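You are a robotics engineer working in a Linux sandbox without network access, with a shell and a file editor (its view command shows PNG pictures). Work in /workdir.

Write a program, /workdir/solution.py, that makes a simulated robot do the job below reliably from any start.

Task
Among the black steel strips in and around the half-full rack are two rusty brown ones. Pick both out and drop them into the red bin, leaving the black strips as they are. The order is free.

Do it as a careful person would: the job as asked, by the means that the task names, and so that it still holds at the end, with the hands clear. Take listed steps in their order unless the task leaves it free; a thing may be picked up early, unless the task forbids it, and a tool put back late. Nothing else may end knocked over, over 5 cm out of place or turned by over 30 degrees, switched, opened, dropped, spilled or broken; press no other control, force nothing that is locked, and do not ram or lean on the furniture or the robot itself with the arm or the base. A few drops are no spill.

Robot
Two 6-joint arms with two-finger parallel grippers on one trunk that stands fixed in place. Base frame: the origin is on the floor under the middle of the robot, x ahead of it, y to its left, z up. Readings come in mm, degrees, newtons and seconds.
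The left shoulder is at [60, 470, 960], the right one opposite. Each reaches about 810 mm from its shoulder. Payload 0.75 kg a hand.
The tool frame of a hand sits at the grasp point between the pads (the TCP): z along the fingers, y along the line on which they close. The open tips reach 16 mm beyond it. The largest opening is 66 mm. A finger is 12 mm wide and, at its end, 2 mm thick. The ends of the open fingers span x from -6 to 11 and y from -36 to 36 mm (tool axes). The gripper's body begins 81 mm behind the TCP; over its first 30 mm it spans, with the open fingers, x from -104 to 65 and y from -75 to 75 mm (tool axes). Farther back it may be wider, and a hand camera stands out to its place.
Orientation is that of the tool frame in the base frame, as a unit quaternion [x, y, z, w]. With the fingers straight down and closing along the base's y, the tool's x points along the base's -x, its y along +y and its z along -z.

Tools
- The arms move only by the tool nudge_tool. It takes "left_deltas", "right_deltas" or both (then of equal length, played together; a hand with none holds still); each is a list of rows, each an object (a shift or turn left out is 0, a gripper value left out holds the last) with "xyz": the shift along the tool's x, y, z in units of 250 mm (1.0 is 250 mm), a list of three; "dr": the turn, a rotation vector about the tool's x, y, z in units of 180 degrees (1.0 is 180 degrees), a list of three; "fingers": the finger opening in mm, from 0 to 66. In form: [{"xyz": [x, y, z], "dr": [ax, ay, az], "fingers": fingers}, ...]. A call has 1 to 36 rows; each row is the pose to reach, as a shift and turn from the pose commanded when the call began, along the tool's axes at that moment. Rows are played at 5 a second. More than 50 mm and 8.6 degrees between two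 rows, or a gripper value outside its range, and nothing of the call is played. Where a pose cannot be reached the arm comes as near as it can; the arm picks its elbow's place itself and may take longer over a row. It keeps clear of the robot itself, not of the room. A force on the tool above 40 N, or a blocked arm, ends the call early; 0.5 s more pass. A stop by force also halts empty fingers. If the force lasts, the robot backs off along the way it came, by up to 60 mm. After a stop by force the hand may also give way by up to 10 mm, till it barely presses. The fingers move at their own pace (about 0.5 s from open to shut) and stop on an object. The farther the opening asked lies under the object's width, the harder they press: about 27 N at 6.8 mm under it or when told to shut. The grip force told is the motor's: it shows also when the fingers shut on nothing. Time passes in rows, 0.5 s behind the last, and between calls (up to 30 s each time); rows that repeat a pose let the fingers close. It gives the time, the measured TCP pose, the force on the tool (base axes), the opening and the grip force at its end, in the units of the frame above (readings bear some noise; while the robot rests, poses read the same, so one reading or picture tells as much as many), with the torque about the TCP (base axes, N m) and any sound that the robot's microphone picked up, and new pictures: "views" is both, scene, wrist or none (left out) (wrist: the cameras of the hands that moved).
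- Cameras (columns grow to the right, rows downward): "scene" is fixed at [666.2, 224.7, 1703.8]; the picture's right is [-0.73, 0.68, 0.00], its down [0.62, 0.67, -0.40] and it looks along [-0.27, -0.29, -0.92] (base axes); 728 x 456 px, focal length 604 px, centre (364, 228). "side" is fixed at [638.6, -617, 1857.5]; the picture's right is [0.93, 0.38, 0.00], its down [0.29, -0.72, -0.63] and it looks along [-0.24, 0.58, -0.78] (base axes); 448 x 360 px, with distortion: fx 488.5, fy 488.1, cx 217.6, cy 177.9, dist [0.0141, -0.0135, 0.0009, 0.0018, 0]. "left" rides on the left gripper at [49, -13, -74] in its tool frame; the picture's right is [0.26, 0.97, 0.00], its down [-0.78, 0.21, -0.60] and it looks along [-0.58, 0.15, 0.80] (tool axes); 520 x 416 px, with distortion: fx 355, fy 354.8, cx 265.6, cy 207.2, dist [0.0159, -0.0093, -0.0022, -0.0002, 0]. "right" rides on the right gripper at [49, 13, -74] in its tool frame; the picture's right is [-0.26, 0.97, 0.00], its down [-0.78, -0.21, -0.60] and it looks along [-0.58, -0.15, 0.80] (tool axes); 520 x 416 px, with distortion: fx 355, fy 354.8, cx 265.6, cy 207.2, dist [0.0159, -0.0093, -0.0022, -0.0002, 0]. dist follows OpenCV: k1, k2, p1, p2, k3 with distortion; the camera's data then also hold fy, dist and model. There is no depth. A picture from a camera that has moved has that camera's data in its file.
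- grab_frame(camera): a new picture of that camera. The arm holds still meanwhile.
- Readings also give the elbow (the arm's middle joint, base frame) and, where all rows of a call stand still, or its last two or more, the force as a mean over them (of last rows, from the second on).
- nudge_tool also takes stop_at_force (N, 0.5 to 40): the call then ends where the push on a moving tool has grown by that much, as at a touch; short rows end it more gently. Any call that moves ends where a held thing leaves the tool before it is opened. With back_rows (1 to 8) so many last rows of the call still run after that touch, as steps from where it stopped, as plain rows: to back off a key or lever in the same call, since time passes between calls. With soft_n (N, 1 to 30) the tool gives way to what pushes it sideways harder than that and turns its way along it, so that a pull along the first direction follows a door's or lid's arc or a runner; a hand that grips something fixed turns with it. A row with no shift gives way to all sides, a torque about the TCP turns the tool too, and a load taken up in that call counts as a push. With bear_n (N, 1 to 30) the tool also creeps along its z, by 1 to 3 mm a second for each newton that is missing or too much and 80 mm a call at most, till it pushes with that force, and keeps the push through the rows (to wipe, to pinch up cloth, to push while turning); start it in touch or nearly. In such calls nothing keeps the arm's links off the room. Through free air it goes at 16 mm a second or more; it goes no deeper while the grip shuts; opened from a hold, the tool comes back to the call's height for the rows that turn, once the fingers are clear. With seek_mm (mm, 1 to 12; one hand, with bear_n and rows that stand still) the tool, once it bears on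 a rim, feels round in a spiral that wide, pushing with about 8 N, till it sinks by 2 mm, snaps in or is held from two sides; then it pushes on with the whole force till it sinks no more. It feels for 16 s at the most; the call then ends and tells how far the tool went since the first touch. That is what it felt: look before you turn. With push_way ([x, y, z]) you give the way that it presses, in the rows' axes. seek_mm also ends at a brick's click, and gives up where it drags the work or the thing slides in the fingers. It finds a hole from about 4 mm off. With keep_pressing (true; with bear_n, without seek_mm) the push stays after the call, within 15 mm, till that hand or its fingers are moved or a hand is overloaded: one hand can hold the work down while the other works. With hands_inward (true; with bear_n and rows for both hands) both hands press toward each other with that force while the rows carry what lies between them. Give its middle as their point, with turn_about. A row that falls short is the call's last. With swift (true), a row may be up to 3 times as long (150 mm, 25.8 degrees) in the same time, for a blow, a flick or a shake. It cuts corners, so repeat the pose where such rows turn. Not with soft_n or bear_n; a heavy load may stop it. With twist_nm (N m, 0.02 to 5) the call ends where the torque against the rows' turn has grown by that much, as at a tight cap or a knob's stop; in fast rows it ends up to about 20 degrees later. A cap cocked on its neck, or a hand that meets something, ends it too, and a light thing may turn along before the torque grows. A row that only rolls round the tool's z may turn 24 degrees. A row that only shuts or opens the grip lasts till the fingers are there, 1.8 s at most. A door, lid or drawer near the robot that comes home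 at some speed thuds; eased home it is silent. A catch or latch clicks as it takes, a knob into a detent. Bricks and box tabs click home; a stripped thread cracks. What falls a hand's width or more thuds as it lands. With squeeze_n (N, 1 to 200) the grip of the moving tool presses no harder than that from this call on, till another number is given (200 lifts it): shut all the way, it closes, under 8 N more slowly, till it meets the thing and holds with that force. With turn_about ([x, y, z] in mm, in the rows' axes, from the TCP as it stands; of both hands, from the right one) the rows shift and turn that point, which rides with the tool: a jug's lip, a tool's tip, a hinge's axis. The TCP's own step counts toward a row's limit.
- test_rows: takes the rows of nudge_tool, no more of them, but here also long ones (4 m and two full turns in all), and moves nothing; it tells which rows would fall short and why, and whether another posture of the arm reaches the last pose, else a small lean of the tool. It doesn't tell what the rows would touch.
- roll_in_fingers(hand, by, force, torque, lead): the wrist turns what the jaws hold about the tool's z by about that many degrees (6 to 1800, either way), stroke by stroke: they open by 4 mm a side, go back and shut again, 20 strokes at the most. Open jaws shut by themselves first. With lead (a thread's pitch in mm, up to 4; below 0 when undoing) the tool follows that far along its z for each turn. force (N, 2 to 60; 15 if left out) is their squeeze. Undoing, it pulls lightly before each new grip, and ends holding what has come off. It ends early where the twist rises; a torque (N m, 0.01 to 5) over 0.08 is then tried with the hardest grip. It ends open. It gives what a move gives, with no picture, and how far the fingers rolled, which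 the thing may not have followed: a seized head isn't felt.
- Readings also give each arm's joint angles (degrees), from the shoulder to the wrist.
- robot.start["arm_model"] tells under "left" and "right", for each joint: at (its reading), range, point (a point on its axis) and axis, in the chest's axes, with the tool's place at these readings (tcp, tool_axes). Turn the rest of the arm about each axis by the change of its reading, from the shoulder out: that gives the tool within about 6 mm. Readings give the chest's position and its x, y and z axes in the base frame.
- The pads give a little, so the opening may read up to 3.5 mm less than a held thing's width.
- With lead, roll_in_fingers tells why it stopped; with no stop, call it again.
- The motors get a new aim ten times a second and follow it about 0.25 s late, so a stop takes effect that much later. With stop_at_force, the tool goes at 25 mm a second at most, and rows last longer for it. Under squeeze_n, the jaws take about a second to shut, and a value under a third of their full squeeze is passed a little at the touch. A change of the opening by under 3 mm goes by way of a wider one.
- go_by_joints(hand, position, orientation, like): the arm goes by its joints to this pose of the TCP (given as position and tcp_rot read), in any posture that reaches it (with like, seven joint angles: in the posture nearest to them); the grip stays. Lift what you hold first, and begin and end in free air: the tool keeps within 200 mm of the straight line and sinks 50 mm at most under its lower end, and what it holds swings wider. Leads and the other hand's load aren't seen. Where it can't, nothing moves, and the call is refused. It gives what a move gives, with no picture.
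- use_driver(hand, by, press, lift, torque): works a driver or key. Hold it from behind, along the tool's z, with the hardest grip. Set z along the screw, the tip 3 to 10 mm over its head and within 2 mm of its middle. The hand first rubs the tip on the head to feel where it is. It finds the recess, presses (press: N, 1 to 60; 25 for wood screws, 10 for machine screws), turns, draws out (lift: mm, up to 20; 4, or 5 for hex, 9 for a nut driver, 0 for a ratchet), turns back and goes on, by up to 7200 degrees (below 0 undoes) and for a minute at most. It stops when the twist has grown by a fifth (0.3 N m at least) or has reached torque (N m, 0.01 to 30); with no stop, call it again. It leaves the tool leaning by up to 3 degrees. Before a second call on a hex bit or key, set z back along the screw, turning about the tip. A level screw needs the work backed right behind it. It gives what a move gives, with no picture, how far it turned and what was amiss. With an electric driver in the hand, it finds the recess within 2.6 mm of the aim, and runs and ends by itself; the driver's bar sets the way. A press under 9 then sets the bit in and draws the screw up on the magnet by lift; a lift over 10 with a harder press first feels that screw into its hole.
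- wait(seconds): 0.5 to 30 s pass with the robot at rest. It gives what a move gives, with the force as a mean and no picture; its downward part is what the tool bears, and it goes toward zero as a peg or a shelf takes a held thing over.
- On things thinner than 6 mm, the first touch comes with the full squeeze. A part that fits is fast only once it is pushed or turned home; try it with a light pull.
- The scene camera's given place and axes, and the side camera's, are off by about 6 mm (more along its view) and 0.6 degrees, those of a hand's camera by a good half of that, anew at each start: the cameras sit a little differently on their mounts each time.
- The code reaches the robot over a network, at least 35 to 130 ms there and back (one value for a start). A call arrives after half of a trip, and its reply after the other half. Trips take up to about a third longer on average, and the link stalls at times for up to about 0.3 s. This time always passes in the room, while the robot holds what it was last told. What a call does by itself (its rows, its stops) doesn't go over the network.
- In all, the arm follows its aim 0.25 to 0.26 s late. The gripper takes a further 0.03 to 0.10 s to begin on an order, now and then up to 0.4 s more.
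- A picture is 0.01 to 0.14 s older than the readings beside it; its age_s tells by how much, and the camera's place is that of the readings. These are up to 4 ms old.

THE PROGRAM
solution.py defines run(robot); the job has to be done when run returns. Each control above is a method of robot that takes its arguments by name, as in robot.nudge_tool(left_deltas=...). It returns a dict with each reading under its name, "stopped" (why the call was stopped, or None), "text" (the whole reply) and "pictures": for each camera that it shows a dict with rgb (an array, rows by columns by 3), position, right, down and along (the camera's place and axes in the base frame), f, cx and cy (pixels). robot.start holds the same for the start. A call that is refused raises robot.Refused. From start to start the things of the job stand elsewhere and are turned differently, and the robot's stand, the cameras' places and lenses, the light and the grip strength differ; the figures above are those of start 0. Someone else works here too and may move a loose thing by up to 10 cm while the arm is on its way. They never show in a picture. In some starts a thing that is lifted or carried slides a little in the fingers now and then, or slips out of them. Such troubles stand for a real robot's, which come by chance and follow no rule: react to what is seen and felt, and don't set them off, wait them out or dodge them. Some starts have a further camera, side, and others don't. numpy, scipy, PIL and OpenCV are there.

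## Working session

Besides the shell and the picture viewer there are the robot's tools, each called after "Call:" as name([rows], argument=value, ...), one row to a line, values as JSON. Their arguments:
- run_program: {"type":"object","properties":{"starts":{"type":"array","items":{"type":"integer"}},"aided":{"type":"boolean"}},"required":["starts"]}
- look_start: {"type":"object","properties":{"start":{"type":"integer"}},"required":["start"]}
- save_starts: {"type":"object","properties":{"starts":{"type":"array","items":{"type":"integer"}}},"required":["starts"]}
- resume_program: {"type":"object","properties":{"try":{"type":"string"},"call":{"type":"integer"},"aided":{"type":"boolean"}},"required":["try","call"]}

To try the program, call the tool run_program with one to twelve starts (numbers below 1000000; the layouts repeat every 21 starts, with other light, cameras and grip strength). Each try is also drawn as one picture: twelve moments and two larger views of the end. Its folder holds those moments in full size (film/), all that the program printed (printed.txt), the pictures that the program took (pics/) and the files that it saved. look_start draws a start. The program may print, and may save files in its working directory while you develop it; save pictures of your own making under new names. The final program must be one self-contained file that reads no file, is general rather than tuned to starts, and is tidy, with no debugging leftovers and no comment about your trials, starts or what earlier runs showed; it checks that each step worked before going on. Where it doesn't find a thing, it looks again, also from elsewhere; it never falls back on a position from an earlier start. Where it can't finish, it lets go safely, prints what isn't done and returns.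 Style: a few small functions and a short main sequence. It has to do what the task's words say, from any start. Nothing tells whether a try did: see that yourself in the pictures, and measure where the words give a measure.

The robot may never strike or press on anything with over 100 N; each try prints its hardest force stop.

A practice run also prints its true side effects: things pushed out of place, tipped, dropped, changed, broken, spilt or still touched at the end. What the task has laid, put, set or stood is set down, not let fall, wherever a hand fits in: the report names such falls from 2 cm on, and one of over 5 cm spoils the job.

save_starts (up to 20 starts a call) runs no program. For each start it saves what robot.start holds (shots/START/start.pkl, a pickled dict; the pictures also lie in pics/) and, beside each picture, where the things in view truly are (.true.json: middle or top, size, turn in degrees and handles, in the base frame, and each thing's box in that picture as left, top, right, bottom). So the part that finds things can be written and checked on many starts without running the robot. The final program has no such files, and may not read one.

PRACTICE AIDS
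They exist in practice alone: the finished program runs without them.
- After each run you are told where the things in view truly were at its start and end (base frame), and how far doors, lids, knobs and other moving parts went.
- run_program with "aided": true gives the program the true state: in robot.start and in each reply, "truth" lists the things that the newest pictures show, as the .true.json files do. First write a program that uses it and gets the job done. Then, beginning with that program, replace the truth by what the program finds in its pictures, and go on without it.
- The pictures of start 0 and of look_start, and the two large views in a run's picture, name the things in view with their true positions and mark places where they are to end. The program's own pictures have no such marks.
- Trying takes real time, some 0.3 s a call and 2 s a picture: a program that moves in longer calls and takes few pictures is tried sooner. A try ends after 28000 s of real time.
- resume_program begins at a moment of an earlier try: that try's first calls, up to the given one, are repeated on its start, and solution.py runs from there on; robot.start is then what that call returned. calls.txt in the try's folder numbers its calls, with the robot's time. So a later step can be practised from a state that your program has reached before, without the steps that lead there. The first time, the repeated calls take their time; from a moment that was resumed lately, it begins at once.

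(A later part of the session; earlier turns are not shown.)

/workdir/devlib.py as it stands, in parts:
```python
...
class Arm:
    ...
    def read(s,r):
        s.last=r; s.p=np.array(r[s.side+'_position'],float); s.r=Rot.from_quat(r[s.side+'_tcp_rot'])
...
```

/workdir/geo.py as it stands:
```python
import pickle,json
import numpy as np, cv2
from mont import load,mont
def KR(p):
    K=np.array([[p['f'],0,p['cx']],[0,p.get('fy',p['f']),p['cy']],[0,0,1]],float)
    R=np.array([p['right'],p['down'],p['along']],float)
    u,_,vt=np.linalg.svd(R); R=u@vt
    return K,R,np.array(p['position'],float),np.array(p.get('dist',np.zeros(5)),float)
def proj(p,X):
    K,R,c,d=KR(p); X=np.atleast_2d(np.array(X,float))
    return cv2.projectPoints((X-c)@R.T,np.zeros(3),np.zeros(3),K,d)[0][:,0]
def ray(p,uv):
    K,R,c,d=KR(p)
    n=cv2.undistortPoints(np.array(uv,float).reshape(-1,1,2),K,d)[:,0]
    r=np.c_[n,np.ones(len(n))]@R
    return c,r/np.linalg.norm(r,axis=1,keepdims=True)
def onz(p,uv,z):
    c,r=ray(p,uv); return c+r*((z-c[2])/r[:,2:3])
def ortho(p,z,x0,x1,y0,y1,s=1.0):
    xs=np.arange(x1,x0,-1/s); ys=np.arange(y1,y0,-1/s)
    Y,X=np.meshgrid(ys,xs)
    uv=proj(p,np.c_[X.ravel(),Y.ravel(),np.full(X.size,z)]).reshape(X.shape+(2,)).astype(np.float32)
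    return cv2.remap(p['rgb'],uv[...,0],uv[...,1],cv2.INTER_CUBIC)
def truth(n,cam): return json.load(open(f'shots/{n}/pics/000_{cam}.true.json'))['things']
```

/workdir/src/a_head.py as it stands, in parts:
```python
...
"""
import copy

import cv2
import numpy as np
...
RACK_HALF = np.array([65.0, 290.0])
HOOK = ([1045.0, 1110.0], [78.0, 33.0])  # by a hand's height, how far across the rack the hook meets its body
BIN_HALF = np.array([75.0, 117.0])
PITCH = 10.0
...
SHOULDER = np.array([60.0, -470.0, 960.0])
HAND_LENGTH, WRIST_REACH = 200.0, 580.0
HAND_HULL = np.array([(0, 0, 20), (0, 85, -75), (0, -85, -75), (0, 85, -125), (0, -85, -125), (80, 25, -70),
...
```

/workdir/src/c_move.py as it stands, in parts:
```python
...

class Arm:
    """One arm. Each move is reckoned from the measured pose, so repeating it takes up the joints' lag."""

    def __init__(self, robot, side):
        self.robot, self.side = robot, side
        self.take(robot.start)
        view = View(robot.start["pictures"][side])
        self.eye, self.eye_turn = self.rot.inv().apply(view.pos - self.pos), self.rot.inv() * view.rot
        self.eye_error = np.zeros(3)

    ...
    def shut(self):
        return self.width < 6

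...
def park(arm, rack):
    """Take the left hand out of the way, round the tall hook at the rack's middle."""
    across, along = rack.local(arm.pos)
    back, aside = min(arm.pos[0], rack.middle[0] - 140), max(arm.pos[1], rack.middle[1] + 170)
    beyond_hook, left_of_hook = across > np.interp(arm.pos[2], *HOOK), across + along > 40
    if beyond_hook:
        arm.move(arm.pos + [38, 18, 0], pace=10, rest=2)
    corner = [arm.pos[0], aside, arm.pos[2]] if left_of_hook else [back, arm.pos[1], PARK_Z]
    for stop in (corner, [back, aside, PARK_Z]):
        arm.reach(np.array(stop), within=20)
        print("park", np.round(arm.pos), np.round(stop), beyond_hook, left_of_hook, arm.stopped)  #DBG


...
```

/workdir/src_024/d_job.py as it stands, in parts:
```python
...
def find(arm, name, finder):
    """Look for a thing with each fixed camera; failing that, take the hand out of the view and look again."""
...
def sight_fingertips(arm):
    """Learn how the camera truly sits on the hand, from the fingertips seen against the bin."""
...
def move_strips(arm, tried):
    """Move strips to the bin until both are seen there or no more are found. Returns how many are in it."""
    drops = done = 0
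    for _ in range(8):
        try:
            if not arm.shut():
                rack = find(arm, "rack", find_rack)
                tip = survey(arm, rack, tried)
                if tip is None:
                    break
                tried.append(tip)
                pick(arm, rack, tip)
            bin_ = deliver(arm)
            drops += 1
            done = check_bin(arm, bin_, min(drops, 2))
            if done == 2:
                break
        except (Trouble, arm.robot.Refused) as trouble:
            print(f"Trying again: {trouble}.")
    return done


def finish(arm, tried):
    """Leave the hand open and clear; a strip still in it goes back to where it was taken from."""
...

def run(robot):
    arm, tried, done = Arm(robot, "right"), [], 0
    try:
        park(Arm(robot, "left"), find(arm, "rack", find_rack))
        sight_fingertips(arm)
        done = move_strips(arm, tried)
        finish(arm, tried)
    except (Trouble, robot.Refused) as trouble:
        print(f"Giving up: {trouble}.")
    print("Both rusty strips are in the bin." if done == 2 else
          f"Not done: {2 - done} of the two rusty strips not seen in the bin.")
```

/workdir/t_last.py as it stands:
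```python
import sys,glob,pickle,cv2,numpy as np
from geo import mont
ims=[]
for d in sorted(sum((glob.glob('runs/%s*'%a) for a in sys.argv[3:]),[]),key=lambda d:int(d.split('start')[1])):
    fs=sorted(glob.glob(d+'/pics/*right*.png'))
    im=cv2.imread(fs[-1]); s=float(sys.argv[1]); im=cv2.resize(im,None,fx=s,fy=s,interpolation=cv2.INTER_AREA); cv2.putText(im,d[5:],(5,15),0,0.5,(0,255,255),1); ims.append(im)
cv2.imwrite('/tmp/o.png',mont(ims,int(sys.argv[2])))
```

Call:
run_program(starts=[135,34,16,114])

```text
start 135: the program ran to its end; ended at 7 s after 5 calls; force stops 0; side effects: none; picture: runs/027_start135/film.png
truly, at the start (base frame, mm): rusty strip middle [307.0, 32.0, 789.0], turned 147.0 degrees; reject bin middle [510.0, 0.0, 802.0], turned 0.0 degrees; rusty strip middle [310.0, -99.0, 790.0], turned 178.0 degrees; racked strip middle [365.0, -141.0, 792.0], turned 134.0 degrees; racked strip middle [376.0, -141.0, 792.0], turned 138.0 degrees; racked strip middle [354.0, -142.0, 791.0], turned 143.0 degrees; racked strip middle [335.0, -143.0, 790.0], turned 177.0 degrees; racked strip middle [370.0, -134.0, 792.0], turned 179.0 degrees; racked strip middle [361.0, -133.0, 791.0], turned 140.0 degrees; racked strip middle [365.0, -125.0, 792.0], turned 153.0 degrees; racked strip middle [375.0, -125.0, 792.0], turned 179.0 degrees; racked strip middle [355.0, -125.0, 791.0], turned 157.0 degrees; racked strip middle [336.0, -126.0, 791.0], turned -141.0 degrees; racked strip middle [360.0, -116.0, 791.0], turned 147.0 degrees; racked strip middle [351.0, -117.0, 791.0], turned 179.0 degrees; racked strip middle [371.0, -115.0, 792.0], turned -178.0 degrees
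truly, at the end (base frame, mm): rusty strip middle [309.0, 31.0, 787.0], turned 125.0 degrees; reject bin middle [510.0, 0.0, 802.0], turned 0.0 degrees; rusty strip middle [312.0, -99.0, 788.0], turned 177.0 degrees; racked strip middle [357.0, -143.0, 788.0], turned 121.0 degrees; racked strip middle [368.0, -141.0, 788.0], turned 94.0 degrees; racked strip middle [337.0, -143.0, 788.0], turned 176.0 degrees; racked strip middle [378.0, -141.0, 788.0], turned 109.0 degrees; racked strip middle [363.0, -133.0, 788.0], turned 118.0 degrees; racked strip middle [372.0, -134.0, 787.0], turned -25.0 degrees; racked strip middle [358.0, -126.0, 787.0], turned 79.0 degrees; racked strip middle [368.0, -126.0, 788.0], turned 89.0 degrees; racked strip middle [338.0, -126.0, 788.0], turned -119.0 degrees; racked strip middle [377.0, -125.0, 787.0], turned -28.0 degrees; racked strip middle [363.0, -117.0, 788.0], turned 109.0 degrees; racked strip middle [352.0, -117.0, 787.0], turned -27.0 degrees; racked strip middle [373.0, -115.0, 787.0], turned -134.0 degrees

start 34: the program ran to its end; ended at 7 s after 5 calls; force stops 0; side effects: none; picture: runs/027_start34/film.png
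truly, at the start (base frame, mm): rusty strip middle [309.0, 31.0, 788.0], turned 112.0 degrees; reject bin middle [527.0, 32.0, 802.0], turned -6.0 degrees; rusty strip middle [314.0, -100.0, 788.0], turned 179.0 degrees; racked strip middle [317.0, -142.0, 787.0], turned 15.0 degrees; racked strip middle [309.0, -142.0, 787.0], turned 152.0 degrees; racked strip middle [327.0, -141.0, 787.0], turned -168.0 degrees; racked strip middle [338.0, -143.0, 788.0], turned 162.0 degrees; racked strip middle [298.0, -141.0, 788.0], turned 109.0 degrees; racked strip middle [324.0, -133.0, 788.0], turned -165.0 degrees; racked strip middle [312.0, -132.0, 787.0], turned -31.0 degrees; racked strip middle [332.0, -134.0, 787.0], turned -178.0 degrees; racked strip middle [302.0, -133.0, 787.0], turned -154.0 degrees; racked strip middle [347.0, -142.0, 788.0], turned 14.0 degrees; racked strip middle [288.0, -143.0, 788.0], turned -80.0 degrees; racked strip middle [342.0, -134.0, 787.0], turned 11.0 degrees; racked strip middle [329.0, -125.0, 788.0], turned 158.0 degrees
truly, at the end (base frame, mm): rusty strip middle [309.0, 31.0, 788.0], turned 112.0 degrees; reject bin middle [527.0, 32.0, 802.0], turned -6.0 degrees; rusty strip middle [314.0, -100.0, 788.0], turned 180.0 degrees; racked strip middle [317.0, -142.0, 787.0], turned 39.0 degrees; racked strip middle [309.0, -142.0, 787.0], turned 147.0 degrees; racked strip middle [327.0, -141.0, 787.0], turned -1.0 degrees; racked strip middle [338.0, -143.0, 788.0], turned 158.0 degrees; racked strip middle [298.0, -141.0, 788.0], turned 109.0 degrees; racked strip middle [324.0, -133.0, 788.0], turned -163.0 degrees; racked strip middle [312.0, -132.0, 787.0], turned -30.0 degrees; racked strip middle [332.0, -134.0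, 787.0], turned -29.0 degrees; racked strip middle [302.0, -133.0, 787.0], turned -57.0 degrees; racked strip middle [347.0, -142.0, 787.0], turned 28.0 degrees; racked strip middle [288.0, -143.0, 788.0], turned -79.0 degrees; racked strip middle [342.0, -133.0, 787.0], turned 36.0 degrees; racked strip middle [329.0, -125.0, 788.0], turned 155.0 degrees

start 16: the program ran to its end; ended at 7 s after 5 calls; force stops 0; side effects: none; picture: runs/027_start16/film.png
truly, at the start (base frame, mm): rusty strip middle [310.0, 30.0, 788.0], turned 74.0 degrees; reject bin middle [544.0, -28.0, 802.0], turned 16.0 degrees; rusty strip middle [314.0, -99.0, 788.0], turned 131.0 degrees; racked strip middle [380.0, 99.0, 788.0], turned 80.0 degrees; racked strip middle [370.0, 99.0, 788.0], turned 35.0 degrees; racked strip middle [375.0, 91.0, 788.0], turned 32.0 degrees; racked strip middle [380.0, 82.0, 788.0], turned -162.0 degrees; racked strip middle [360.0, 100.0, 788.0], turned 11.0 degrees; racked strip middle [365.0, 91.0, 788.0], turned 1.0 degrees; racked strip middle [370.0, 82.0, 788.0], turned -110.0 degrees; racked strip middle [376.0, 73.0, 788.0], turned -60.0 degrees; racked strip middle [352.0, 100.0, 788.0], turned -23.0 degrees; racked strip middle [355.0, 91.0, 788.0], turned -114.0 degrees; racked strip middle [380.0, 64.0, 788.0], turned 82.0 degrees; racked strip middle [360.0, 82.0, 788.0], turned -103.0 degrees; racked strip middle [364.0, 74.0, 787.0], turned 27.0 degrees
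truly, at the end (base frame, mm): rusty strip middle [310.0, 30.0, 787.0], turned 77.0 degrees; reject bin middle [544.0, -28.0, 802.0], turned 16.0 degrees; rusty strip middle [314.0, -99.0, 788.0], turned 132.0 degrees; racked strip middle [282.0, -116.0, 787.0], turned 31.0 degrees; racked strip middle [279.0, -125.0, 788.0], turned -34.0 degrees; racked strip middle [287.0, -125.0, 788.0], turned 23.0 degrees; racked strip middle [294.0, -117.0, 788.0], turned -79.0 degrees; racked strip middle [284.0, -133.0, 788.0], turned 162.0 degrees; racked strip middle [298.0, -125.0, 788.0], turned -125.0 degrees; racked strip middle [293.0, -134.0, 787.0], turned 90.0 degrees; racked strip middle [277.0, -142.0, 788.0], turned 38.0 degrees; racked strip middle [288.0, -143.0, 788.0], turned -79.0 degrees; racked strip middle [302.0, -133.0, 788.0], turned -13.0 degrees; racked strip middle [295.0, -80.0, 787.0], turned -147.0 degrees; racked strip middle [289.0, -73.0, 788.0], turned -81.0 degrees; racked strip middle [299.0, -143.0, 787.0], turned 89.0 degrees

start 114: the program ran to its end; ended at 7 s after 5 calls; force stops 0; side effects: none; picture: runs/027_start114/film.png
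truly, at the start (base frame, mm): rusty strip middle [310.0, 32.0, 788.0], turned 67.0 degrees; reject bin middle [510.0, 0.0, 802.0], turned 0.0 degrees; rusty strip middle [313.0, -98.0, 788.0], turned 127.0 degrees; racked strip middle [307.0, -141.0, 788.0], turned 143.0 degrees; racked strip middle [319.0, -142.0, 788.0], turned 11.0 degrees; racked strip middle [298.0, -141.0, 788.0], turned 109.0 degrees; racked strip middle [329.0, -143.0, 788.0], turned -54.0 degrees; racked strip middle [314.0, -134.0, 788.0], turned -40.0 degrees; racked strip middle [288.0, -142.0, 788.0], turned -80.0 degrees; racked strip middle [304.0, -133.0, 788.0], turned -1.0 degrees; racked strip middle [293.0, -132.0, 788.0], turned 92.0 degrees; racked strip middle [338.0, -141.0, 788.0], turned 125.0 degrees; racked strip middle [334.0, -133.0, 788.0], turned 16.0 degrees; racked strip middle [298.0, -125.0, 788.0], turned -125.0 degrees; racked strip middle [327.0, -124.0, 788.0], turned 157.0 degrees; racked strip middle [349.0, -142.0, 788.0], turned 13.0 degrees
truly, at the end (base frame, mm): rusty strip middle [310.0, 32.0, 788.0], turned 67.0 degrees; reject bin middle [510.0, 0.0, 802.0], turned 0.0 degrees; rusty strip middle [313.0, -98.0, 788.0], turned 127.0 degrees; racked strip middle [307.0, -141.0, 788.0], turned 143.0 degrees; racked strip middle [319.0, -142.0, 788.0], turned 11.0 degrees; racked strip middle [298.0, -141.0, 788.0], turned 109.0 degrees; racked strip middle [329.0, -143.0, 788.0], turned -54.0 degrees; racked strip middle [314.0, -134.0, 788.0], turned -40.0 degrees; racked strip middle [288.0, -142.0, 788.0], turned -80.0 degrees; racked strip middle [304.0, -133.0, 788.0], turned -1.0 degrees; racked strip middle [293.0, -132.0, 788.0],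 turned 92.0 degrees; racked strip middle [338.0, -141.0, 788.0], turned 125.0 degrees; racked strip middle [334.0, -133.0, 788.0], turned 16.0 degrees; racked strip middle [298.0, -125.0, 788.0], turned -125.0 degrees; racked strip middle [327.0, -124.0, 788.0], turned 157.0 degrees; racked strip middle [349.0, -142.0, 788.0], turned 13.0 degrees
```

```bash
cd /workdir && python3 - <<'E'
p='src/a_head.py'; s=open(p).read()
s=s.replace("import copy\n","import copy\nfrom contextlib import contextmanager\n")
s=s.replace('''HOOK = ([1045.0, 1110.0], [78.0, 33.0])  # by a hand's height, how far across the rack the hook meets its body
''','''HOOK = ([1140.0, 1205.0], [78.0, 33.0])  # heights, and how far beyond the rack's middle the hook is there
''')
s=s.replace("HAND_LENGTH, WRIST_REACH = 200.0, 580.0","BODY_HEIGHT, HAND_LENGTH, WRIST_REACH = 95.0, 200.0, 580.0")
open(p,'w').write(s)
p='src/c_move.py'; s=open(p).read()
s=s.replace('''    beyond_hook, left_of_hook = across > np.interp(arm.pos[2], *HOOK), across + along > 40
    if beyond_hook:
''','''    beyond_hook = across > np.interp(arm.pos[2] + BODY_HEIGHT, *HOOK)
    left_of_hook = across + along > 40
    if beyond_hook:
''')
s=s.replace('''class Arm:
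''','''@contextmanager
def attempt(robot):
    """Report a step that did not work, and carry on after it."""
    try:
        yield
    except (Trouble, robot.Refused) as trouble:
        print(f"A step did not work: {trouble}.")


class Arm:
''')
open(p,'w').write(s)
p='src/d_job.py'; s=open(p).read()
s=s.replace('''        try:
            if not arm.shut():''','''        with attempt(arm.robot):
            if not arm.shut():''')
s=s.replace('''        except (Trouble, arm.robot.Refused) as trouble:
            print(f"Trying again: {trouble}.")
''','')
a=s.index('def run(robot):')
s=s[:a]+'''def run(robot):
    arm, tried = Arm(robot, "right"), []
    with attempt(robot):
        park(Arm(robot, "left"), find(arm, "rack", find_rack))
    with attempt(robot):
        sight_fingertips(arm)
    done = move_strips(arm, tried)
    with attempt(robot):
        finish(arm, tried)
    print("Both rusty strips are in the bin." if done == 2 else
          f"Not done: {2 - done} of the two rusty strips not seen in the bin.")
'''
open(p,'w').write(s)
E
python3 build.py dev; cat brief.py; ls runs/024_start139; cat runs/024_start139/debug.txt | head -60
```

```text
import sys,glob,re,pickle,numpy as np
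for d in sorted(glob.glob('runs/%s_*'%sys.argv[1]),key=lambda d:int(d.split('start')[1])):
    try: t=open(d+'/debug.txt').read().split('\n')
    except Exception as e: print(d,e); continue
    keep=[re.sub(r'\s+',' ',l)[:170] for l in t if re.search('fingers|stopped=s|COUNT|shut|no grid|Trying|Giving|Not done|Both',l)]
    print(d[5:],' ;'.join(keep))
calls.txt
debug.txt
film
film.png
log.pkl
pics
printed.txt
solution.py
[4] fingers [ 1.1 -2.8 -6.9] [-0.2 -1.   0.2  0.9]
[7] survey [[309.0, 43.0, 830.0], [306.0, -85.0, 830.0]]
[9] locate [307.4 -91.5 829.4] [  1.8  -6.1 -86.9] [-1.   0.1  0.1]
[12] locate [307.  -92.  829.6] [ -0.2  -0.1 -58.5] [-1.1  0.6 -0. ]
[14] locate [307.4 -91.1 830.3] [ -0.5   0.8 -32.5] [-0.   0.3 -0.1]
[16] locate [307.3 -91.8 830.3] [  2.2   3.9 -20.3] [-0.3  0.2 -0.2]
[18]   shut [-3.6 -0.  -0.1] 3.2
[19]   lift [-0.3 -0.1  0.2] 3.2
[20]   lift [-1.1 -2.1  1.1] 1.0
[21]   lift [-0.7 -1.5  5.5] 1.0
[22]   lift [-1.8 -1.8 20.7] 1.0
[23]   lift [-1.1 -0.5 35. ] 1.0
[24]   lift [ 0.1  0.9 51.4] 1.0
[25]   lift [-0.2 -0.1 67.4] 1.0
[30] bin [524.  44. 910.] [532.  42.] 1.0
[35] COUNT 2
[38] survey [[388.0, 69.0, 830.0], [310.0, 44.0, 830.0]]
[41] locate [307.   38.4 830.1] [ -2.2  -4.9 -84.7] [-1.8 -0.4 -0. ]
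[43] locate [306.   38.3 830.2] [  1.4  -3.8 -53.3] [-1.5 -0.2  0.1]
[45] locate [305.9  38.3 830.2] [ -0.2  -0.8 -40. ] [-1.2  0.1 -0.2]
[47] locate [306.   38.  830.4] [  1.1   4.1 -20.6] [-1.8  0.  -0.2]
[53]   shut [ 0.2 -1.1  2.4] 1.0
[54]   lift [0.2 0.3 2.9] 1.0
[55]   lift [0.4 0.2 9.3] 1.0
[56]   lift [-0.5 -0.6 24.8] 1.0
[57]   lift [ 0.  -0.2 39.6] 1.0
[58]   lift [-1.3  0.7 55.8] 1.0
[63] bin [488.   5. 912.] [495. -35.] 1.0
[69] bin [482. -51. 911.] [496. -37.] 1.0
  [70 deliver] stopped=None ['heard: thud']
[75] COUNT 2
[76] Both rusty strips are in the bin.
```

Call:
run_program(starts=[200,201,202,203,204,205,206,207,208,209,210,211])

```text
start 200: the program ran to its end; ended at 83 s after 73 calls; force stops 0; side effects: none; picture: runs/028_start200/film.png
truly, at the start (base frame, mm): rusty strip middle [310.0, 132.0, 788.0], turned 67.0 degrees; reject bin middle [533.0, 157.0, 802.0], turned -7.0 degrees; rusty strip middle [313.0, 2.0, 788.0], turned 127.0 degrees; racked strip middle [279.0, -41.0, 788.0], turned 42.0 degrees; racked strip middle [288.0, -42.0, 788.0], turned -80.0 degrees; racked strip middle [282.0, -32.0, 788.0], turned 164.0 degrees; racked strip middle [298.0, -41.0, 788.0], turned 109.0 degrees; racked strip middle [272.0, -32.0, 788.0], turned 154.0 degrees; racked strip middle [293.0, -32.0, 788.0], turned 92.0 degrees; racked strip middle [279.0, -25.0, 788.0], turned -34.0 degrees; racked strip middle [307.0, -41.0, 788.0], turned 143.0 degrees; racked strip middle [289.0, -24.0, 788.0], turned 20.0 degrees; racked strip middle [304.0, -33.0, 788.0], turned -1.0 degrees; racked strip middle [298.0, -25.0, 788.0], turned -125.0 degrees; racked strip middle [314.0, -34.0, 788.0], turned -40.0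 degrees; racked strip middle [272.0, -16.0, 788.0], turned -166.0 degrees
truly, at the end (base frame, mm): rusty strip middle [532.0, 171.0, 746.0], turned -179.0 degrees; reject bin middle [533.0, 157.0, 802.0], turned -7.0 degrees; rusty strip middle [504.0, 80.0, 745.0], turned -151.0 degrees; racked strip middle [285.0, 211.0, 788.0], turned -80.0 degrees; racked strip middle [307.0, 227.0, 788.0], turned 159.0 degrees; racked strip middle [300.0, 218.0, 788.0], turned 27.0 degrees; racked strip middle [281.0, 202.0, 788.0], turned -141.0 degrees; racked strip middle [295.0, 211.0, 788.0], turned 114.0 degrees; racked strip middle [317.0, 227.0, 788.0], turned -161.0 degrees; racked strip middle [311.0, 219.0, 788.0], turned 63.0 degrees; racked strip middle [336.0, 243.0, 788.0], turned 37.0 degrees; racked strip middle [331.0, 237.0, 787.0], turned -86.0 degrees; racked strip middle [276.0, 191.0, 788.0], turned -92.0 degrees; racked strip middle [327.0, 227.0, 788.0], turned 166.0 degrees; racked strip middle [287.0, 192.0, 788.0], turned -158.0 degrees; half-full plating rack middle [324.0, 231.0, 1026.0], turned -91.0 degrees

start 201: the program ran to its end; ended at 87 s after 73 calls; force stops 0; side effects: none; picture: runs/028_start201/film.png
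truly, at the start (base frame, mm): rusty strip middle [360.0, 82.0, 788.0], turned 67.0 degrees; reject bin middle [583.0, 88.0, 802.0], turned -19.0 degrees; rusty strip middle [363.0, -48.0, 788.0], turned 127.0 degrees; racked strip middle [338.0, -92.0, 788.0], turned -80.0 degrees; racked strip middle [329.0, -91.0, 788.0], turned 42.0 degrees; racked strip middle [348.0, -91.0, 788.0], turned 109.0 degrees; racked strip middle [332.0, -83.0, 788.0], turned 164.0 degrees; racked strip middle [322.0, -82.0, 788.0], turned 154.0 degrees; racked strip middle [343.0, -82.0, 788.0], turned 92.0 degrees; racked strip middle [357.0, -91.0, 788.0], turned 143.0 degrees; racked strip middle [354.0, -83.0, 788.0], turned -1.0 degrees; racked strip middle [329.0, -75.0, 788.0], turned -34.0 degrees; racked strip middle [339.0, -74.0, 788.0], turned 20.0 degrees; racked strip middle [348.0, -75.0, 788.0], turned -125.0 degrees; racked strip middle [369.0, -92.0, 788.0], turned 11.0 degrees; racked strip middle [364.0, -84.0, 788.0], turned -40.0 degrees
truly, at the end (base frame, mm): rusty strip middle [541.0, 32.0, 745.0], turned -148.0 degrees; reject bin middle [583.0, 88.0, 802.0], turned -19.0 degrees; rusty strip middle [534.0, 63.0, 746.0], turned -147.0 degrees; racked strip middle [327.0, -92.0, 787.0], turned 41.0 degrees; racked strip middle [338.0, -91.0, 788.0], turned -82.0 degrees; racked strip middle [348.0, -92.0, 788.0], turned 106.0 degrees; racked strip middle [357.0, -91.0, 788.0], turned 143.0 degrees; racked strip middle [322.0, -82.0, 788.0], turned 154.0 degrees; racked strip middle [355.0, 177.0, 788.0], turned 175.0 degrees; racked strip middle [332.0, -82.0, 788.0], turned 164.0 degrees; racked strip middle [367.0, -92.0, 787.0], turned 19.0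 degrees; racked strip middle [343.0, -82.0, 788.0], turned 93.0 degrees; racked strip middle [335.0, 161.0, 788.0], turned -79.0 degrees; racked strip middle [352.0, -83.0, 787.0], turned -22.0 degrees; racked strip middle [350.0, 168.0, 788.0], turned 20.0 degrees; racked strip middle [377.0, -91.0, 787.0], turned -11.0 degrees

start 202: the program ran to its end; ended at 78 s after 69 calls; force stops 0; side effects: none; picture: runs/028_start202/film.png
truly, at the start (base frame, mm): rusty strip middle [310.0, 32.0, 788.0], turned 67.0 degrees; reject bin middle [527.0, 32.0, 802.0], turned -6.0 degrees; rusty strip middle [313.0, -98.0, 788.0], turned 127.0 degrees; racked strip middle [329.0, -143.0, 788.0], turned -54.0 degrees; racked strip middle [319.0, -142.0, 788.0], turned 11.0 degrees; racked strip middle [338.0, -141.0, 788.0], turned 125.0 degrees; racked strip middle [307.0, -141.0, 788.0], turned 143.0 degrees; racked strip middle [322.0, -133.0, 788.0], turned -165.0 degrees; racked strip middle [314.0, -134.0, 788.0], turned -40.0 degrees; racked strip middle [334.0, -133.0, 788.0], turned 16.0 degrees; racked strip middle [298.0, -141.0, 788.0], turned 109.0 degrees; racked strip middle [304.0, -133.0, 788.0], turned -1.0 degrees; racked strip middle [349.0, -142.0, 788.0], turned 13.0 degrees; racked strip middle [344.0, -133.0, 788.0], turned 8.0 degrees; racked strip middle [327.0, -124.0, 788.0], turned 157.0 degrees; racked strip middle [338.0, -126.0, 788.0], turned -117.0 degrees
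truly, at the end (base frame, mm): rusty strip middle [474.0, -17.0, 747.0], turned -83.0 degrees; reject bin middle [527.0, 32.0, 802.0], turned -5.0 degrees; rusty strip middle [476.0, -29.0, 745.0], turned -125.0 degrees; racked strip middle [288.0, -142.0, 788.0], turned -80.0 degrees; racked strip middle [307.0, -141.0, 788.0], turned 143.0 degrees; racked strip middle [298.0, -141.0, 788.0], turned 109.0 degrees; racked strip middle [319.0, -142.0, 788.0], turned 11.0 degrees; racked strip middle [329.0, -143.0, 788.0], turned -54.0 degrees; racked strip middle [279.0, -141.0, 788.0], turned 42.0 degrees; racked strip middle [338.0, -141.0, 788.0], turned 125.0 degrees; racked strip middle [349.0, -142.0, 788.0], turned 13.0 degrees; racked strip middle [314.0, -134.0, 788.0], turned -40.0 degrees; racked strip middle [304.0, -133.0, 788.0], turned -1.0 degrees; racked strip middle [322.0, -133.0, 788.0], turned -165.0 degrees; racked strip middle [293.0, -132.0, 788.0], turned 92.0 degrees; racked strip middle [282.0, -132.0, 788.0], turned 164.0 degrees

start 203: the program ran to its end; ended at 89 s after 73 calls; force stops 0; side effects: none; picture: runs/028_start203/film.png
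truly, at the start (base frame, mm): rusty strip middle [310.0, 82.0, 788.0], turned 67.0 degrees; reject bin middle [545.0, 85.0, 802.0], turned -161.0 degrees; rusty strip middle [313.0, -48.0, 788.0], turned 127.0 degrees; racked strip middle [370.0, 167.0, 788.0], turned -138.0 degrees; racked strip middle [375.0, 159.0, 788.0], turned 144.0 degrees; racked strip middle [361.0, 167.0, 788.0], turned -61.0 degrees; racked strip middle [381.0, 151.0, 788.0], turned 74.0 degrees; racked strip middle [367.0, 158.0, 788.0], turned -26.0 degrees; racked strip middle [371.0, 151.0, 788.0], turned 37.0 degrees; racked strip middle [279.0, -75.0, 788.0], turned -34.0 degrees; racked strip middle [284.0, -65.0, 788.0], turned 33.0 degrees; racked strip middle [272.0, -66.0, 788.0], turned -166.0 degrees; racked strip middle [289.0, -74.0, 788.0], turned 20.0 degrees; racked strip middle [282.0, -82.0, 788.0], turned 164.0 degrees; racked strip middle [279.0, -57.0, 788.0], turned -40.0 degrees; racked strip middle [294.0, -66.0, 788.0], turned -79.0 degrees
truly, at the end (base frame, mm): rusty strip middle [572.0, 26.0, 749.0], turned 135.0 degrees; reject bin middle [545.0, 85.0, 802.0], turned -161.0 degrees; racked strip middle [288.0, -92.0, 788.0], turned -80.0 degrees; racked strip middle [317.0, -92.0, 788.0], turned 16.0 degrees; racked strip middle [307.0, -91.0, 788.0], turned 143.0 degrees; racked strip middle [277.0, -92.0, 788.0], turned 32.0 degrees; racked strip middle [298.0, -91.0, 788.0], turned 109.0 degrees; racked strip middle [328.0, -91.0, 788.0], turned -35.0 degrees; racked strip middle [302.0, -83.0, 787.0], turned 1.0 degrees; racked strip middle [322.0, -83.0, 788.0], turned -165.0 degrees; racked strip middle [312.0, -82.0, 787.0], turned -27.0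 degrees; racked strip middle [282.0, -82.0, 788.0], turned 164.0 degrees; racked strip middle [293.0, -82.0, 788.0], turned 93.0 degrees; racked strip middle [332.0, -83.0, 788.0], turned 19.0 degrees; racked strip middle [272.0, -82.0, 788.0], turned 154.0 degrees; racked strip middle [298.0, -75.0, 788.0], turned -125.0 degrees

start 204: the program ran to its end; ended at 86 s after 75 calls; force stops 0; side effects: none; picture: runs/028_start204/film.png
truly, at the start (base frame, mm): rusty strip middle [310.0, 132.0, 788.0], turned 67.0 degrees; reject bin middle [565.0, 106.0, 802.0], turned -8.0 degrees; rusty strip middle [313.0, 2.0, 788.0], turned 127.0 degrees; racked strip middle [288.0, -42.0, 788.0], turned -80.0 degrees; racked strip middle [279.0, -41.0, 788.0], turned 42.0 degrees; racked strip middle [298.0, -41.0, 788.0], turned 109.0 degrees; racked strip middle [282.0, -33.0, 788.0], turned 164.0 degrees; racked strip middle [272.0, -32.0, 788.0], turned 154.0 degrees; racked strip middle [293.0, -32.0, 788.0], turned 92.0 degrees; racked strip middle [307.0, -41.0, 788.0], turned 143.0 degrees; racked strip middle [304.0, -33.0, 788.0], turned -1.0 degrees; racked strip middle [279.0, -25.0, 788.0], turned -34.0 degrees; racked strip middle [289.0, -24.0, 788.0], turned 20.0 degrees; racked strip middle [298.0, -25.0, 788.0], turned -125.0 degrees; racked strip middle [314.0, -34.0, 788.0], turned -40.0 degrees; racked strip middle [319.0, -42.0, 788.0], turned 11.0 degrees
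truly, at the end (base frame, mm): rusty strip middle [512.0, 49.0, 748.0], turned 97.0 degrees; reject bin middle [565.0, 106.0, 802.0], turned -8.0 degrees; rusty strip middle [518.0, 70.0, 746.0], turned -130.0 degrees; racked strip middle [305.0, 227.0, 788.0], turned 175.0 degrees; racked strip middle [285.0, 210.0, 788.0], turned -79.0 degrees; racked strip middle [300.0, 218.0, 788.0], turned 24.0 degrees; racked strip middle [315.0, 226.0, 788.0], turned -166.0 degrees; racked strip middle [336.0, 243.0, 788.0], turned 41.0 degrees; racked strip middle [295.0, 210.0, 788.0], turned 114.0 degrees; racked strip middle [280.0, 200.0, 788.0], turned -131.0 degrees; racked strip middle [311.0, 219.0, 788.0], turned 63.0 degrees; racked strip middle [331.0, 234.0, 788.0], turned -91.0 degrees; racked strip middle [351.0, 253.0, 788.0], turned 121.0 degrees; racked strip middle [325.0, 227.0, 788.0], turned 178.0 degrees; racked strip middle [346.0, 245.0, 788.0], turned 115.0 degrees; racked strip middle [290.0, 202.0, 788.0], turned 152.0 degrees

start 205: the program ran to its end; ended at 76 s after 68 calls; force stops 0; side effects: none; picture: runs/028_start205/film.png
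truly, at the start (base frame, mm): rusty strip middle [310.0, 32.0, 788.0], turned 67.0 degrees; reject bin middle [544.0, -28.0, 802.0], turned 16.0 degrees; rusty strip middle [313.0, -98.0, 788.0], turned 127.0 degrees; racked strip middle [275.0, 57.0, 788.0], turned -102.0 degrees; racked strip middle [284.0, 58.0, 788.0], turned -168.0 degrees; racked strip middle [280.0, 67.0, 788.0], turned 123.0 degrees; racked strip middle [280.0, 48.0, 788.0], turned -71.0 degrees; racked strip middle [290.0, 65.0, 788.0], turned -99.0 degrees; racked strip middle [276.0, 75.0, 788.0], turned -27.0 degrees; racked strip middle [286.0, 74.0, 788.0], turned -48.0 degrees; racked strip middle [291.0, 48.0, 788.0], turned -28.0 degrees; racked strip middle [296.0, 59.0, 788.0], turned 66.0 degrees; racked strip middle [284.0, 40.0, 788.0], turned -173.0 degrees; racked strip middle [299.0, 66.0, 788.0], turned 168.0 degrees; racked strip middle [280.0, 84.0, 788.0], turned -177.0 degrees; racked strip middle [296.0, 76.0, 788.0], turned 64.0 degrees
truly, at the end (base frame, mm): rusty strip middle [527.0, -40.0, 747.0], turned -104.0 degrees; reject bin middle [544.0, -28.0, 802.0], turned 16.0 degrees; rusty strip middle [529.0, -56.0, 745.0], turned -132.0 degrees; racked strip middle [316.0, -142.0, 787.0], turned -33.0 degrees; racked strip middle [307.0, -141.0, 788.0], turned 144.0 degrees; racked strip middle [297.0, -141.0, 788.0], turned 111.0 degrees; racked strip middle [287.0, -140.0, 787.0], turned -101.0 degrees; racked strip middle [277.0, -142.0, 787.0], turned -32.0 degrees; racked strip middle [327.0, -141.0, 787.0], turned -16.0 degrees; racked strip middle [337.0, -141.0, 788.0], turned 125.0 degrees; racked strip middle [346.0, -142.0, 787.0], turned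 73.0 degrees; racked strip middle [301.0, -133.0, 787.0], turned 62.0 degrees; racked strip middle [322.0, -133.0, 788.0], turned -167.0 degrees; racked strip middle [312.0, -132.0, 787.0], turned -32.0 degrees; racked strip middle [356.0, -142.0, 788.0], turned 124.0 degrees; racked strip middle [293.0, -132.0, 788.0], turned 94.0 degrees

start 206: the program ran to its end; ended at 87 s after 71 calls; force stops 0; side effects: none; picture: runs/028_start206/film.png
truly, at the start (base frame, mm): reject bin middle [546.0, 100.0, 802.0], turned 168.0 degrees; rusty strip middle [313.0, -48.0, 788.0], turned 127.0 degrees; racked strip middle [279.0, -91.0, 788.0], turned 42.0 degrees; racked strip middle [272.0, -82.0, 788.0], turned 154.0 degrees; racked strip middle [282.0, -82.0, 788.0], turned 164.0 degrees; racked strip middle [288.0, -92.0, 788.0], turned -80.0 degrees; racked strip middle [279.0, -75.0, 788.0], turned -34.0 degrees; racked strip middle [293.0, -82.0, 788.0], turned 92.0 degrees; racked strip middle [298.0, -91.0, 788.0], turned 109.0 degrees; racked strip middle [289.0, -74.0, 788.0], turned 20.0 degrees; racked strip middle [272.0, -66.0, 788.0], turned -166.0 degrees; racked strip middle [284.0, -65.0, 788.0], turned 33.0 degrees; racked strip middle [298.0, -75.0, 788.0], turned -125.0 degrees; racked strip middle [304.0, -83.0, 788.0], turned -1.0 degrees; racked strip middle [307.0, -91.0, 788.0], turned 143.0 degrees; racked strip middle [294.0, -66.0, 788.0], turned -79.0 degrees
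truly, at the end (base frame, mm): rusty strip middle [513.0, 57.0, 748.0], turned -154.0 degrees; reject bin middle [546.0, 100.0, 802.0], turned 168.0 degrees; rusty strip middle [514.0, 56.0, 745.0], turned -113.0 degrees; racked strip middle [317.0, -92.0, 788.0], turned 13.0 degrees; racked strip middle [307.0, -91.0, 788.0], turned 143.0 degrees; racked strip middle [298.0, -91.0, 788.0], turned 109.0 degrees; racked strip middle [277.0, -92.0, 788.0], turned 46.0 degrees; racked strip middle [288.0, -91.0, 788.0], turned -82.0 degrees; racked strip middle [328.0, -91.0, 788.0], turned -36.0 degrees; racked strip middle [338.0, -91.0, 788.0], turned 125.0 degrees; racked strip middle [347.0, -92.0, 788.0], turned 11.0 degrees; racked strip middle [302.0, -83.0, 787.0], turned -1.0 degrees; racked strip middle [322.0, -83.0, 788.0], turned -165.0 degrees; racked strip middle [312.0, -82.0, 787.0], turned -44.0 degrees; racked strip middle [282.0, -82.0, 788.0], turned 164.0 degrees; racked strip middle [293.0, -82.0, 788.0], turned 93.0 degrees

start 207: the program ran to its end; ended at 82 s after 71 calls; force stops 0; side effects: none; picture: runs/028_start207/film.png
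truly, at the start (base frame, mm): rusty strip middle [310.0, 132.0, 788.0], turned 67.0 degrees; reject bin middle [539.0, 67.0, 802.0], turned 161.0 degrees; rusty strip middle [313.0, 2.0, 788.0], turned 127.0 degrees; racked strip middle [274.0, 140.0, 788.0], turned -158.0 degrees; racked strip middle [275.0, 157.0, 788.0], turned -102.0 degrees; racked strip middle [280.0, 148.0, 788.0], turned -71.0 degrees; racked strip middle [275.0, 124.0, 788.0], turned 109.0 degrees; racked strip middle [279.0, 132.0, 788.0], turned -177.0 degrees; racked strip middle [284.0, 140.0, 788.0], turned -173.0 degrees; racked strip middle [284.0, 158.0, 788.0], turned -168.0 degrees; racked strip middle [280.0, 167.0, 788.0], turned 123.0 degrees; racked strip middle [276.0, 175.0, 788.0], turned -27.0 degrees; racked strip middle [284.0, 122.0, 788.0], turned -126.0 degrees; racked strip middle [291.0, 149.0, 788.0], turned -28.0 degrees; racked strip middle [281.0, 114.0, 788.0], turned -7.0 degrees; racked strip middle [274.0, 107.0, 788.0], turned 148.0 degrees
truly, at the end (base frame, mm): rusty strip middle [482.0, 18.0, 745.0], turned -140.0 degrees; reject bin middle [539.0, 67.0, 802.0], turned 161.0 degrees; rusty strip middle [502.0, 12.0, 746.0], turned -122.0 degrees; racked strip middle [305.0, 227.0, 788.0], turned 175.0 degrees; racked strip middle [285.0, 211.0, 788.0], turned -75.0 degrees; racked strip middle [300.0, 218.0, 788.0], turned 17.0 degrees; racked strip middle [315.0, 227.0, 788.0], turned -166.0 degrees; racked strip middle [336.0, 243.0, 788.0], turned 46.0 degrees; racked strip middle [295.0, 211.0, 788.0], turned 114.0 degrees; racked strip middle [351.0, 253.0, 788.0], turned 121.0 degrees; racked strip middle [331.0, 234.0, 788.0], turned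 -93.0 degrees; racked strip middle [311.0, 219.0, 788.0], turned 63.0 degrees; racked strip middle [280.0, 200.0, 788.0], turned -130.0 degrees; racked strip middle [325.0, 227.0, 788.0], turned 178.0 degrees; racked strip middle [346.0, 245.0, 788.0], turned 115.0 degrees; racked strip middle [290.0, 202.0, 788.0], turned 152.0 degrees

start 208: the program ran to its end; ended at 81 s after 72 calls; force stops 0; side effects: none; picture: runs/028_start208/film.png
truly, at the start (base frame, mm): rusty strip middle [360.0, 32.0, 788.0], turned 67.0 degrees; reject bin middle [596.0, -19.0, 802.0], turned -163.0 degrees; rusty strip middle [363.0, -98.0, 788.0], turned 127.0 degrees; racked strip middle [329.0, -141.0, 788.0], turned 42.0 degrees; racked strip middle [322.0, -132.0, 788.0], turned 154.0 degrees; racked strip middle [338.0, -142.0, 788.0], turned -80.0 degrees; racked strip middle [332.0, -132.0, 788.0], turned 164.0 degrees; racked strip middle [329.0, -125.0, 788.0], turned -34.0 degrees; racked strip middle [348.0, -141.0, 788.0], turned 109.0 degrees; racked strip middle [343.0, -132.0, 788.0], turned 92.0 degrees; racked strip middle [339.0, -124.0, 788.0], turned 20.0 degrees; racked strip middle [322.0, -116.0, 788.0], turned -166.0 degrees; racked strip middle [357.0, -141.0, 788.0], turned 143.0 degrees; racked strip middle [354.0, -133.0, 788.0], turned -1.0 degrees; racked strip middle [348.0, -125.0, 788.0], turned -125.0 degrees; racked strip middle [334.0, -115.0, 788.0], turned 33.0 degrees
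truly, at the end (base frame, mm): rusty strip middle [596.0, -42.0, 745.0], turned -50.0 degrees; reject bin middle [596.0, -19.0, 802.0], turned -163.0 degrees; rusty strip middle [591.0, -50.0, 746.0], turned -53.0 degrees; racked strip middle [327.0, -142.0, 787.0], turned 30.0 degrees; racked strip middle [338.0, -142.0, 788.0], turned -79.0 degrees; racked strip middle [347.0, -141.0, 788.0], turned 110.0 degrees; racked strip middle [322.0, -132.0, 788.0], turned 154.0 degrees; racked strip middle [357.0, -141.0, 788.0], turned 144.0 degrees; racked strip middle [332.0, -132.0, 788.0], turned 164.0 degrees; racked strip middle [367.0, -142.0, 787.0], turned 58.0 degrees; racked strip middle [343.0, -132.0, 788.0], turned 93.0 degrees; racked strip middle [352.0, -133.0, 787.0], turned 72.0 degrees; racked strip middle [327.0, -123.0, 787.0], turned -6.0 degrees; racked strip middle [337.0, -124.0, 787.0], turned 85.0 degrees; racked strip middle [377.0, -141.0, 787.0], turned -11.0 degrees; racked strip middle [362.0, -132.0, 787.0], turned -77.0 degrees

start 209: the program ran to its end; ended at 86 s after 70 calls; force stops 0; side effects: none; picture: runs/028_start209/film.png
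truly, at the start (base frame, mm): rusty strip middle [360.0, 32.0, 788.0], turned 67.0 degrees; reject bin middle [620.0, -38.0, 802.0], turned 1.0 degrees; rusty strip middle [363.0, -98.0, 788.0], turned 127.0 degrees; racked strip middle [326.0, 91.0, 788.0], turned -92.0 degrees; racked strip middle [330.0, 100.0, 788.0], turned -131.0 degrees; racked strip middle [369.0, -142.0, 788.0], turned 11.0 degrees; racked strip middle [379.0, -143.0, 788.0], turned -54.0 degrees; racked strip middle [330.0, 84.0, 788.0], turned -177.0 degrees; racked strip middle [326.0, 75.0, 788.0], turned -27.0 degrees; racked strip middle [336.0, 110.0, 788.0], turned -76.0 degrees; racked strip middle [388.0, -141.0, 788.0], turned 125.0 degrees; racked strip middle [338.0, -142.0, 788.0], turned -80.0 degrees; racked strip middle [335.0, 92.0, 788.0], turned -174.0 degrees; racked strip middle [372.0, -133.0, 788.0], turned -165.0 degrees; racked strip middle [399.0, -142.0, 788.0], turned 13.0 degrees; racked strip middle [340.0, 102.0, 788.0], turned 152.0 degrees
truly, at the end (base frame, mm): rusty strip middle [570.0, -70.0, 745.0], turned -98.0 degrees; reject bin middle [620.0, -38.0, 802.0], turned 1.0 degrees; rusty strip middle [564.0, -42.0, 746.0], turned -93.0 degrees; racked strip middle [327.0, -142.0, 788.0], turned 49.0 degrees; racked strip middle [338.0, -141.0, 788.0], turned -82.0 degrees; racked strip middle [348.0, -141.0, 788.0], turned 109.0 degrees; racked strip middle [322.0, -132.0, 788.0], turned 154.0 degrees; racked strip middle [357.0, -141.0, 788.0], turned 143.0 degrees; racked strip middle [332.0, -132.0, 788.0], turned 164.0 degrees; racked strip middle [367.0, -142.0, 788.0], turned 12.0 degrees; racked strip middle [343.0, -132.0, 788.0],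 turned 93.0 degrees; racked strip middle [352.0, -133.0, 787.0], turned -2.0 degrees; racked strip middle [327.0, -123.0, 787.0], turned -39.0 degrees; racked strip middle [337.0, -124.0, 787.0], turned 18.0 degrees; racked strip middle [378.0, -141.0, 787.0], turned -26.0 degrees; racked strip middle [362.0, -132.0, 787.0], turned -50.0 degrees

start 210: the program ran to its end; ended at 80 s after 72 calls; force stops 0; side effects: none; picture: runs/028_start210/film.png
truly, at the start (base frame, mm): rusty strip middle [360.0, 82.0, 788.0], turned 67.0 degrees; reject bin middle [606.0, 101.0, 802.0], turned -8.0 degrees; rusty strip middle [363.0, -48.0, 788.0], turned 127.0 degrees; racked strip middle [322.0, -82.0, 788.0], turned 154.0 degrees; racked strip middle [322.0, -66.0, 788.0], turned -166.0 degrees; racked strip middle [329.0, -75.0, 788.0], turned -34.0 degrees; racked strip middle [329.0, -91.0, 788.0], turned 42.0 degrees; racked strip middle [332.0, -83.0, 788.0], turned 164.0 degrees; racked strip middle [329.0, -57.0, 788.0], turned -40.0 degrees; racked strip middle [324.0, -47.0, 788.0], turned 91.0 degrees; racked strip middle [334.0, -65.0, 788.0], turned 33.0 degrees; racked strip middle [338.0, -92.0, 788.0], turned -80.0 degrees; racked strip middle [339.0, -74.0, 788.0], turned 20.0 degrees; racked strip middle [328.0, -40.0, 788.0], turned -174.0 degrees; racked strip middle [343.0, -82.0, 788.0], turned 92.0 degrees; racked strip middle [334.0, -48.0, 788.0], turned 33.0 degrees
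truly, at the end (base frame, mm): rusty strip middle [597.0, 3.0, 747.0], turned 173.0 degrees; reject bin middle [606.0, 101.0, 802.0], turned -8.0 degrees; rusty strip middle [570.0, 43.0, 745.0], turned 94.0 degrees; racked strip middle [327.0, -92.0, 788.0], turned 45.0 degrees; racked strip middle [338.0, -91.0, 788.0], turned -83.0 degrees; racked strip middle [348.0, -91.0, 788.0], turned 109.0 degrees; racked strip middle [357.0, -91.0, 788.0], turned 143.0 degrees; racked strip middle [322.0, -82.0, 788.0], turned 154.0 degrees; racked strip middle [332.0, -82.0, 788.0], turned 164.0 degrees; racked strip middle [367.0, -92.0, 788.0], turned 15.0 degrees; racked strip middle [343.0, -82.0, 788.0], turned 92.0 degrees; racked strip middle [352.0, -83.0, 787.0], turned 3.0 degrees; racked strip middle [378.0, -91.0, 787.0], turned -32.0 degrees; racked strip middle [362.0, -82.0, 787.0], turned -44.0 degrees; racked strip middle [327.0, -73.0, 787.0], turned -27.0 degrees; racked strip middle [337.0, -75.0, 788.0], turned 18.0 degrees

start 211: the program ran to its end; ended at 83 s after 73 calls; force stops 0; side effects: none; picture: runs/028_start211/film.png
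truly, at the start (base frame, mm): rusty strip middle [310.0, 82.0, 788.0], turned 67.0 degrees; reject bin middle [518.0, -16.0, 802.0], turned 175.0 degrees; rusty strip middle [313.0, -48.0, 788.0], turned 127.0 degrees; racked strip middle [276.0, 125.0, 788.0], turned -27.0 degrees; racked strip middle [275.0, 107.0, 788.0], turned -102.0 degrees; racked strip middle [280.0, 117.0, 788.0], turned 123.0 degrees; racked strip middle [280.0, 134.0, 788.0], turned -177.0 degrees; racked strip middle [276.0, 141.0, 788.0], turned -92.0 degrees; racked strip middle [286.0, 124.0, 788.0], turned -48.0 degrees; racked strip middle [284.0, 108.0, 788.0], turned -168.0 degrees; racked strip middle [280.0, 98.0, 788.0], turned -71.0 degrees; racked strip middle [290.0, 115.0, 788.0], turned -99.0 degrees; racked strip middle [285.0, 142.0, 788.0], turned -174.0 degrees; racked strip middle [274.0, 90.0, 788.0], turned -158.0 degrees; racked strip middle [290.0, 135.0, 788.0], turned 121.0 degrees; racked strip middle [280.0, 150.0, 788.0], turned -131.0 degrees
truly, at the end (base frame, mm): rusty strip middle [480.0, -47.0, 746.0], turned -126.0 degrees; reject bin middle [518.0, -16.0, 802.0], turned 175.0 degrees; rusty strip middle [476.0, -60.0, 746.0], turned -127.0 degrees; racked strip middle [317.0, -92.0, 788.0], turned 14.0 degrees; racked strip middle [307.0, -91.0, 788.0], turned 143.0 degrees; racked strip middle [298.0, -91.0, 788.0], turned 109.0 degrees; racked strip middle [277.0, -92.0, 788.0], turned 46.0 degrees; racked strip middle [288.0, -91.0, 788.0], turned -83.0 degrees; racked strip middle [328.0, -91.0, 788.0], turned -37.0 degrees; racked strip middle [338.0, -91.0, 788.0], turned 125.0 degrees; racked strip middle [347.0, -92.0, 788.0], turned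 12.0 degrees; racked strip middle [302.0, -83.0, 787.0], turned 1.0 degrees; racked strip middle [322.0, -83.0, 788.0], turned -165.0 degrees; racked strip middle [312.0, -82.0, 787.0], turned -43.0 degrees; racked strip middle [358.0, -91.0, 788.0], turned 73.0 degrees; racked strip middle [293.0, -82.0, 788.0], turned 92.0 degrees
```

```bash
cd /workdir && sed -i "s/Trying|Giving/did not work/" brief.py && python3 brief.py 028 | cut -c1-330; python3 t_last.py 0.6 4 028
```

```text
028_start200 [6] fingers [-5.4 -0.2 5.1] [-0.1 -0.5 0.1 0.5] ;[20] shut [-2.1 1.6 -0.8] 0.8 ;[38] COUNT 1 ;[53] shut [0.3 0.3 1.6] 0.8 ;[72] COUNT 2 ;[73] Both rusty strips are in the bin.
028_start201 [6] fingers [-1.7 -1.6 -0.9] [-0.3 -1. 0.2 1. ] ;[20] shut [-2. -0.7 0.4] 3.2 ;[38] COUNT 1 ;[53] shut [-0.8 0.5 3. ] 1.1 ;[72] COUNT 2 ;[73] Both rusty strips are in the bin.
028_start202 [6] fingers [-7.1 2.5 5.1] [ 0. 0.1 -0. -0.1] ;[19] shut [-2. 1.6 -0.9] 3.4 ;[36] COUNT 1 ;[49] shut [-0.7 1.9 0.1] 1.3 ;[68] COUNT 2 ;[69] Both rusty strips are in the bin.
028_start203 [7] fingers [-5.5 -1.4 5.3] [-0.2 -0.7 0.2 0.7] ;[21] shut [-1.8 0. 0.2] 3.2 ;[38] COUNT 1 ;[53] shut [ 0.5 -0.2 1.9] 1.0 ;[72] COUNT 2 ;[73] Both rusty strips are in the bin.
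028_start204 [6] fingers [-2.8 -1.6 4. ] [-0.1 -0.4 0.1 0.3] ;[20] shut [-0.8 -1. -1.9] 3.4 ;[39] COUNT 1 ;[55] shut [1.5 1.6 3.9] 1.2 ;[74] COUNT 2 ;[75] Both rusty strips are in the bin.
028_start205 [6] fingers [-4.1 -2.3 6. ] [-0.1 -0.6 0.1 0.6] ;[22] shut [-1.7 2.1 0.8] 1.1 ;[37] COUNT 1 ;[50] shut [-1.7 0.9 0.5] 1.1 ;[67] COUNT 2 ;[68] Both rusty strips are in the bin.
028_start206 [7] fingers [-4.5 -2.1 3.8] [-0.3 -1.3 0.3 1.2] ;[21] shut [-1.6 2.5 1.8] 3.4 ;[37] COUNT 1 ;[52] shut [ 0.7 -0.3 1.4] 1.0 ;[70] COUNT 2 ;[71] Both rusty strips are in the bin.
028_start207 [6] fingers [-1.9 -5.2 2.4] [-0.2 -0.8 0.2 0.8] ;[20] shut [-1.9 3.4 3.1] 1.0 ;[36] COUNT 1 ;[52] shut [-0.3 0.7 1.3] 1.0 ;[70] COUNT 2 ;[71] Both rusty strips are in the bin.
028_start208 [6] fingers [0.5 3.3 2.6] [-0.1 -0.6 0.1 0.5] ;[20] shut [-1.2 0.2 -0.2] 3.2 ;[37] COUNT 2 ;[52] shut [ 1.5 0.1 -0.3] 1.2 ;[71] COUNT 2 ;[72] Both rusty strips are in the bin.
028_start209 [6] fingers [-3.9 -0.8 -0.5] [-0.1 -0.6 0.1 0.6] ;[20] shut [-2.1 1.1 0.5] 3.4 ;[37] COUNT 1 ;[52] shut [-0.1 0.1 3.2] 1.1 ;[69] COUNT 2 ;[70] Both rusty strips are in the bin.
028_start210 [6] fingers [-4.2 -0.4 5.6] [-0.4 -1.9 0.4 1.7] ;[20] shut [-1.5 1. -0.5] 3.3 ;[37] COUNT 1 ;[52] shut [ 0.4 0.9 -0.3] 1.1 ;[71] COUNT 2 ;[72] Both rusty strips are in the bin.
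028_start211 [6] fingers [-3.5 2.7 1.5] [-0.2 -0.9 0.2 0.9] ;[20] shut [-0.8 0.4 0.5] 3.2 ;[38] COUNT 2 ;[53] shut [ 0.3 -0.7 -1. ] 1.2 ;[72] COUNT 2 ;[73] Both rusty strips are in the bin.
```

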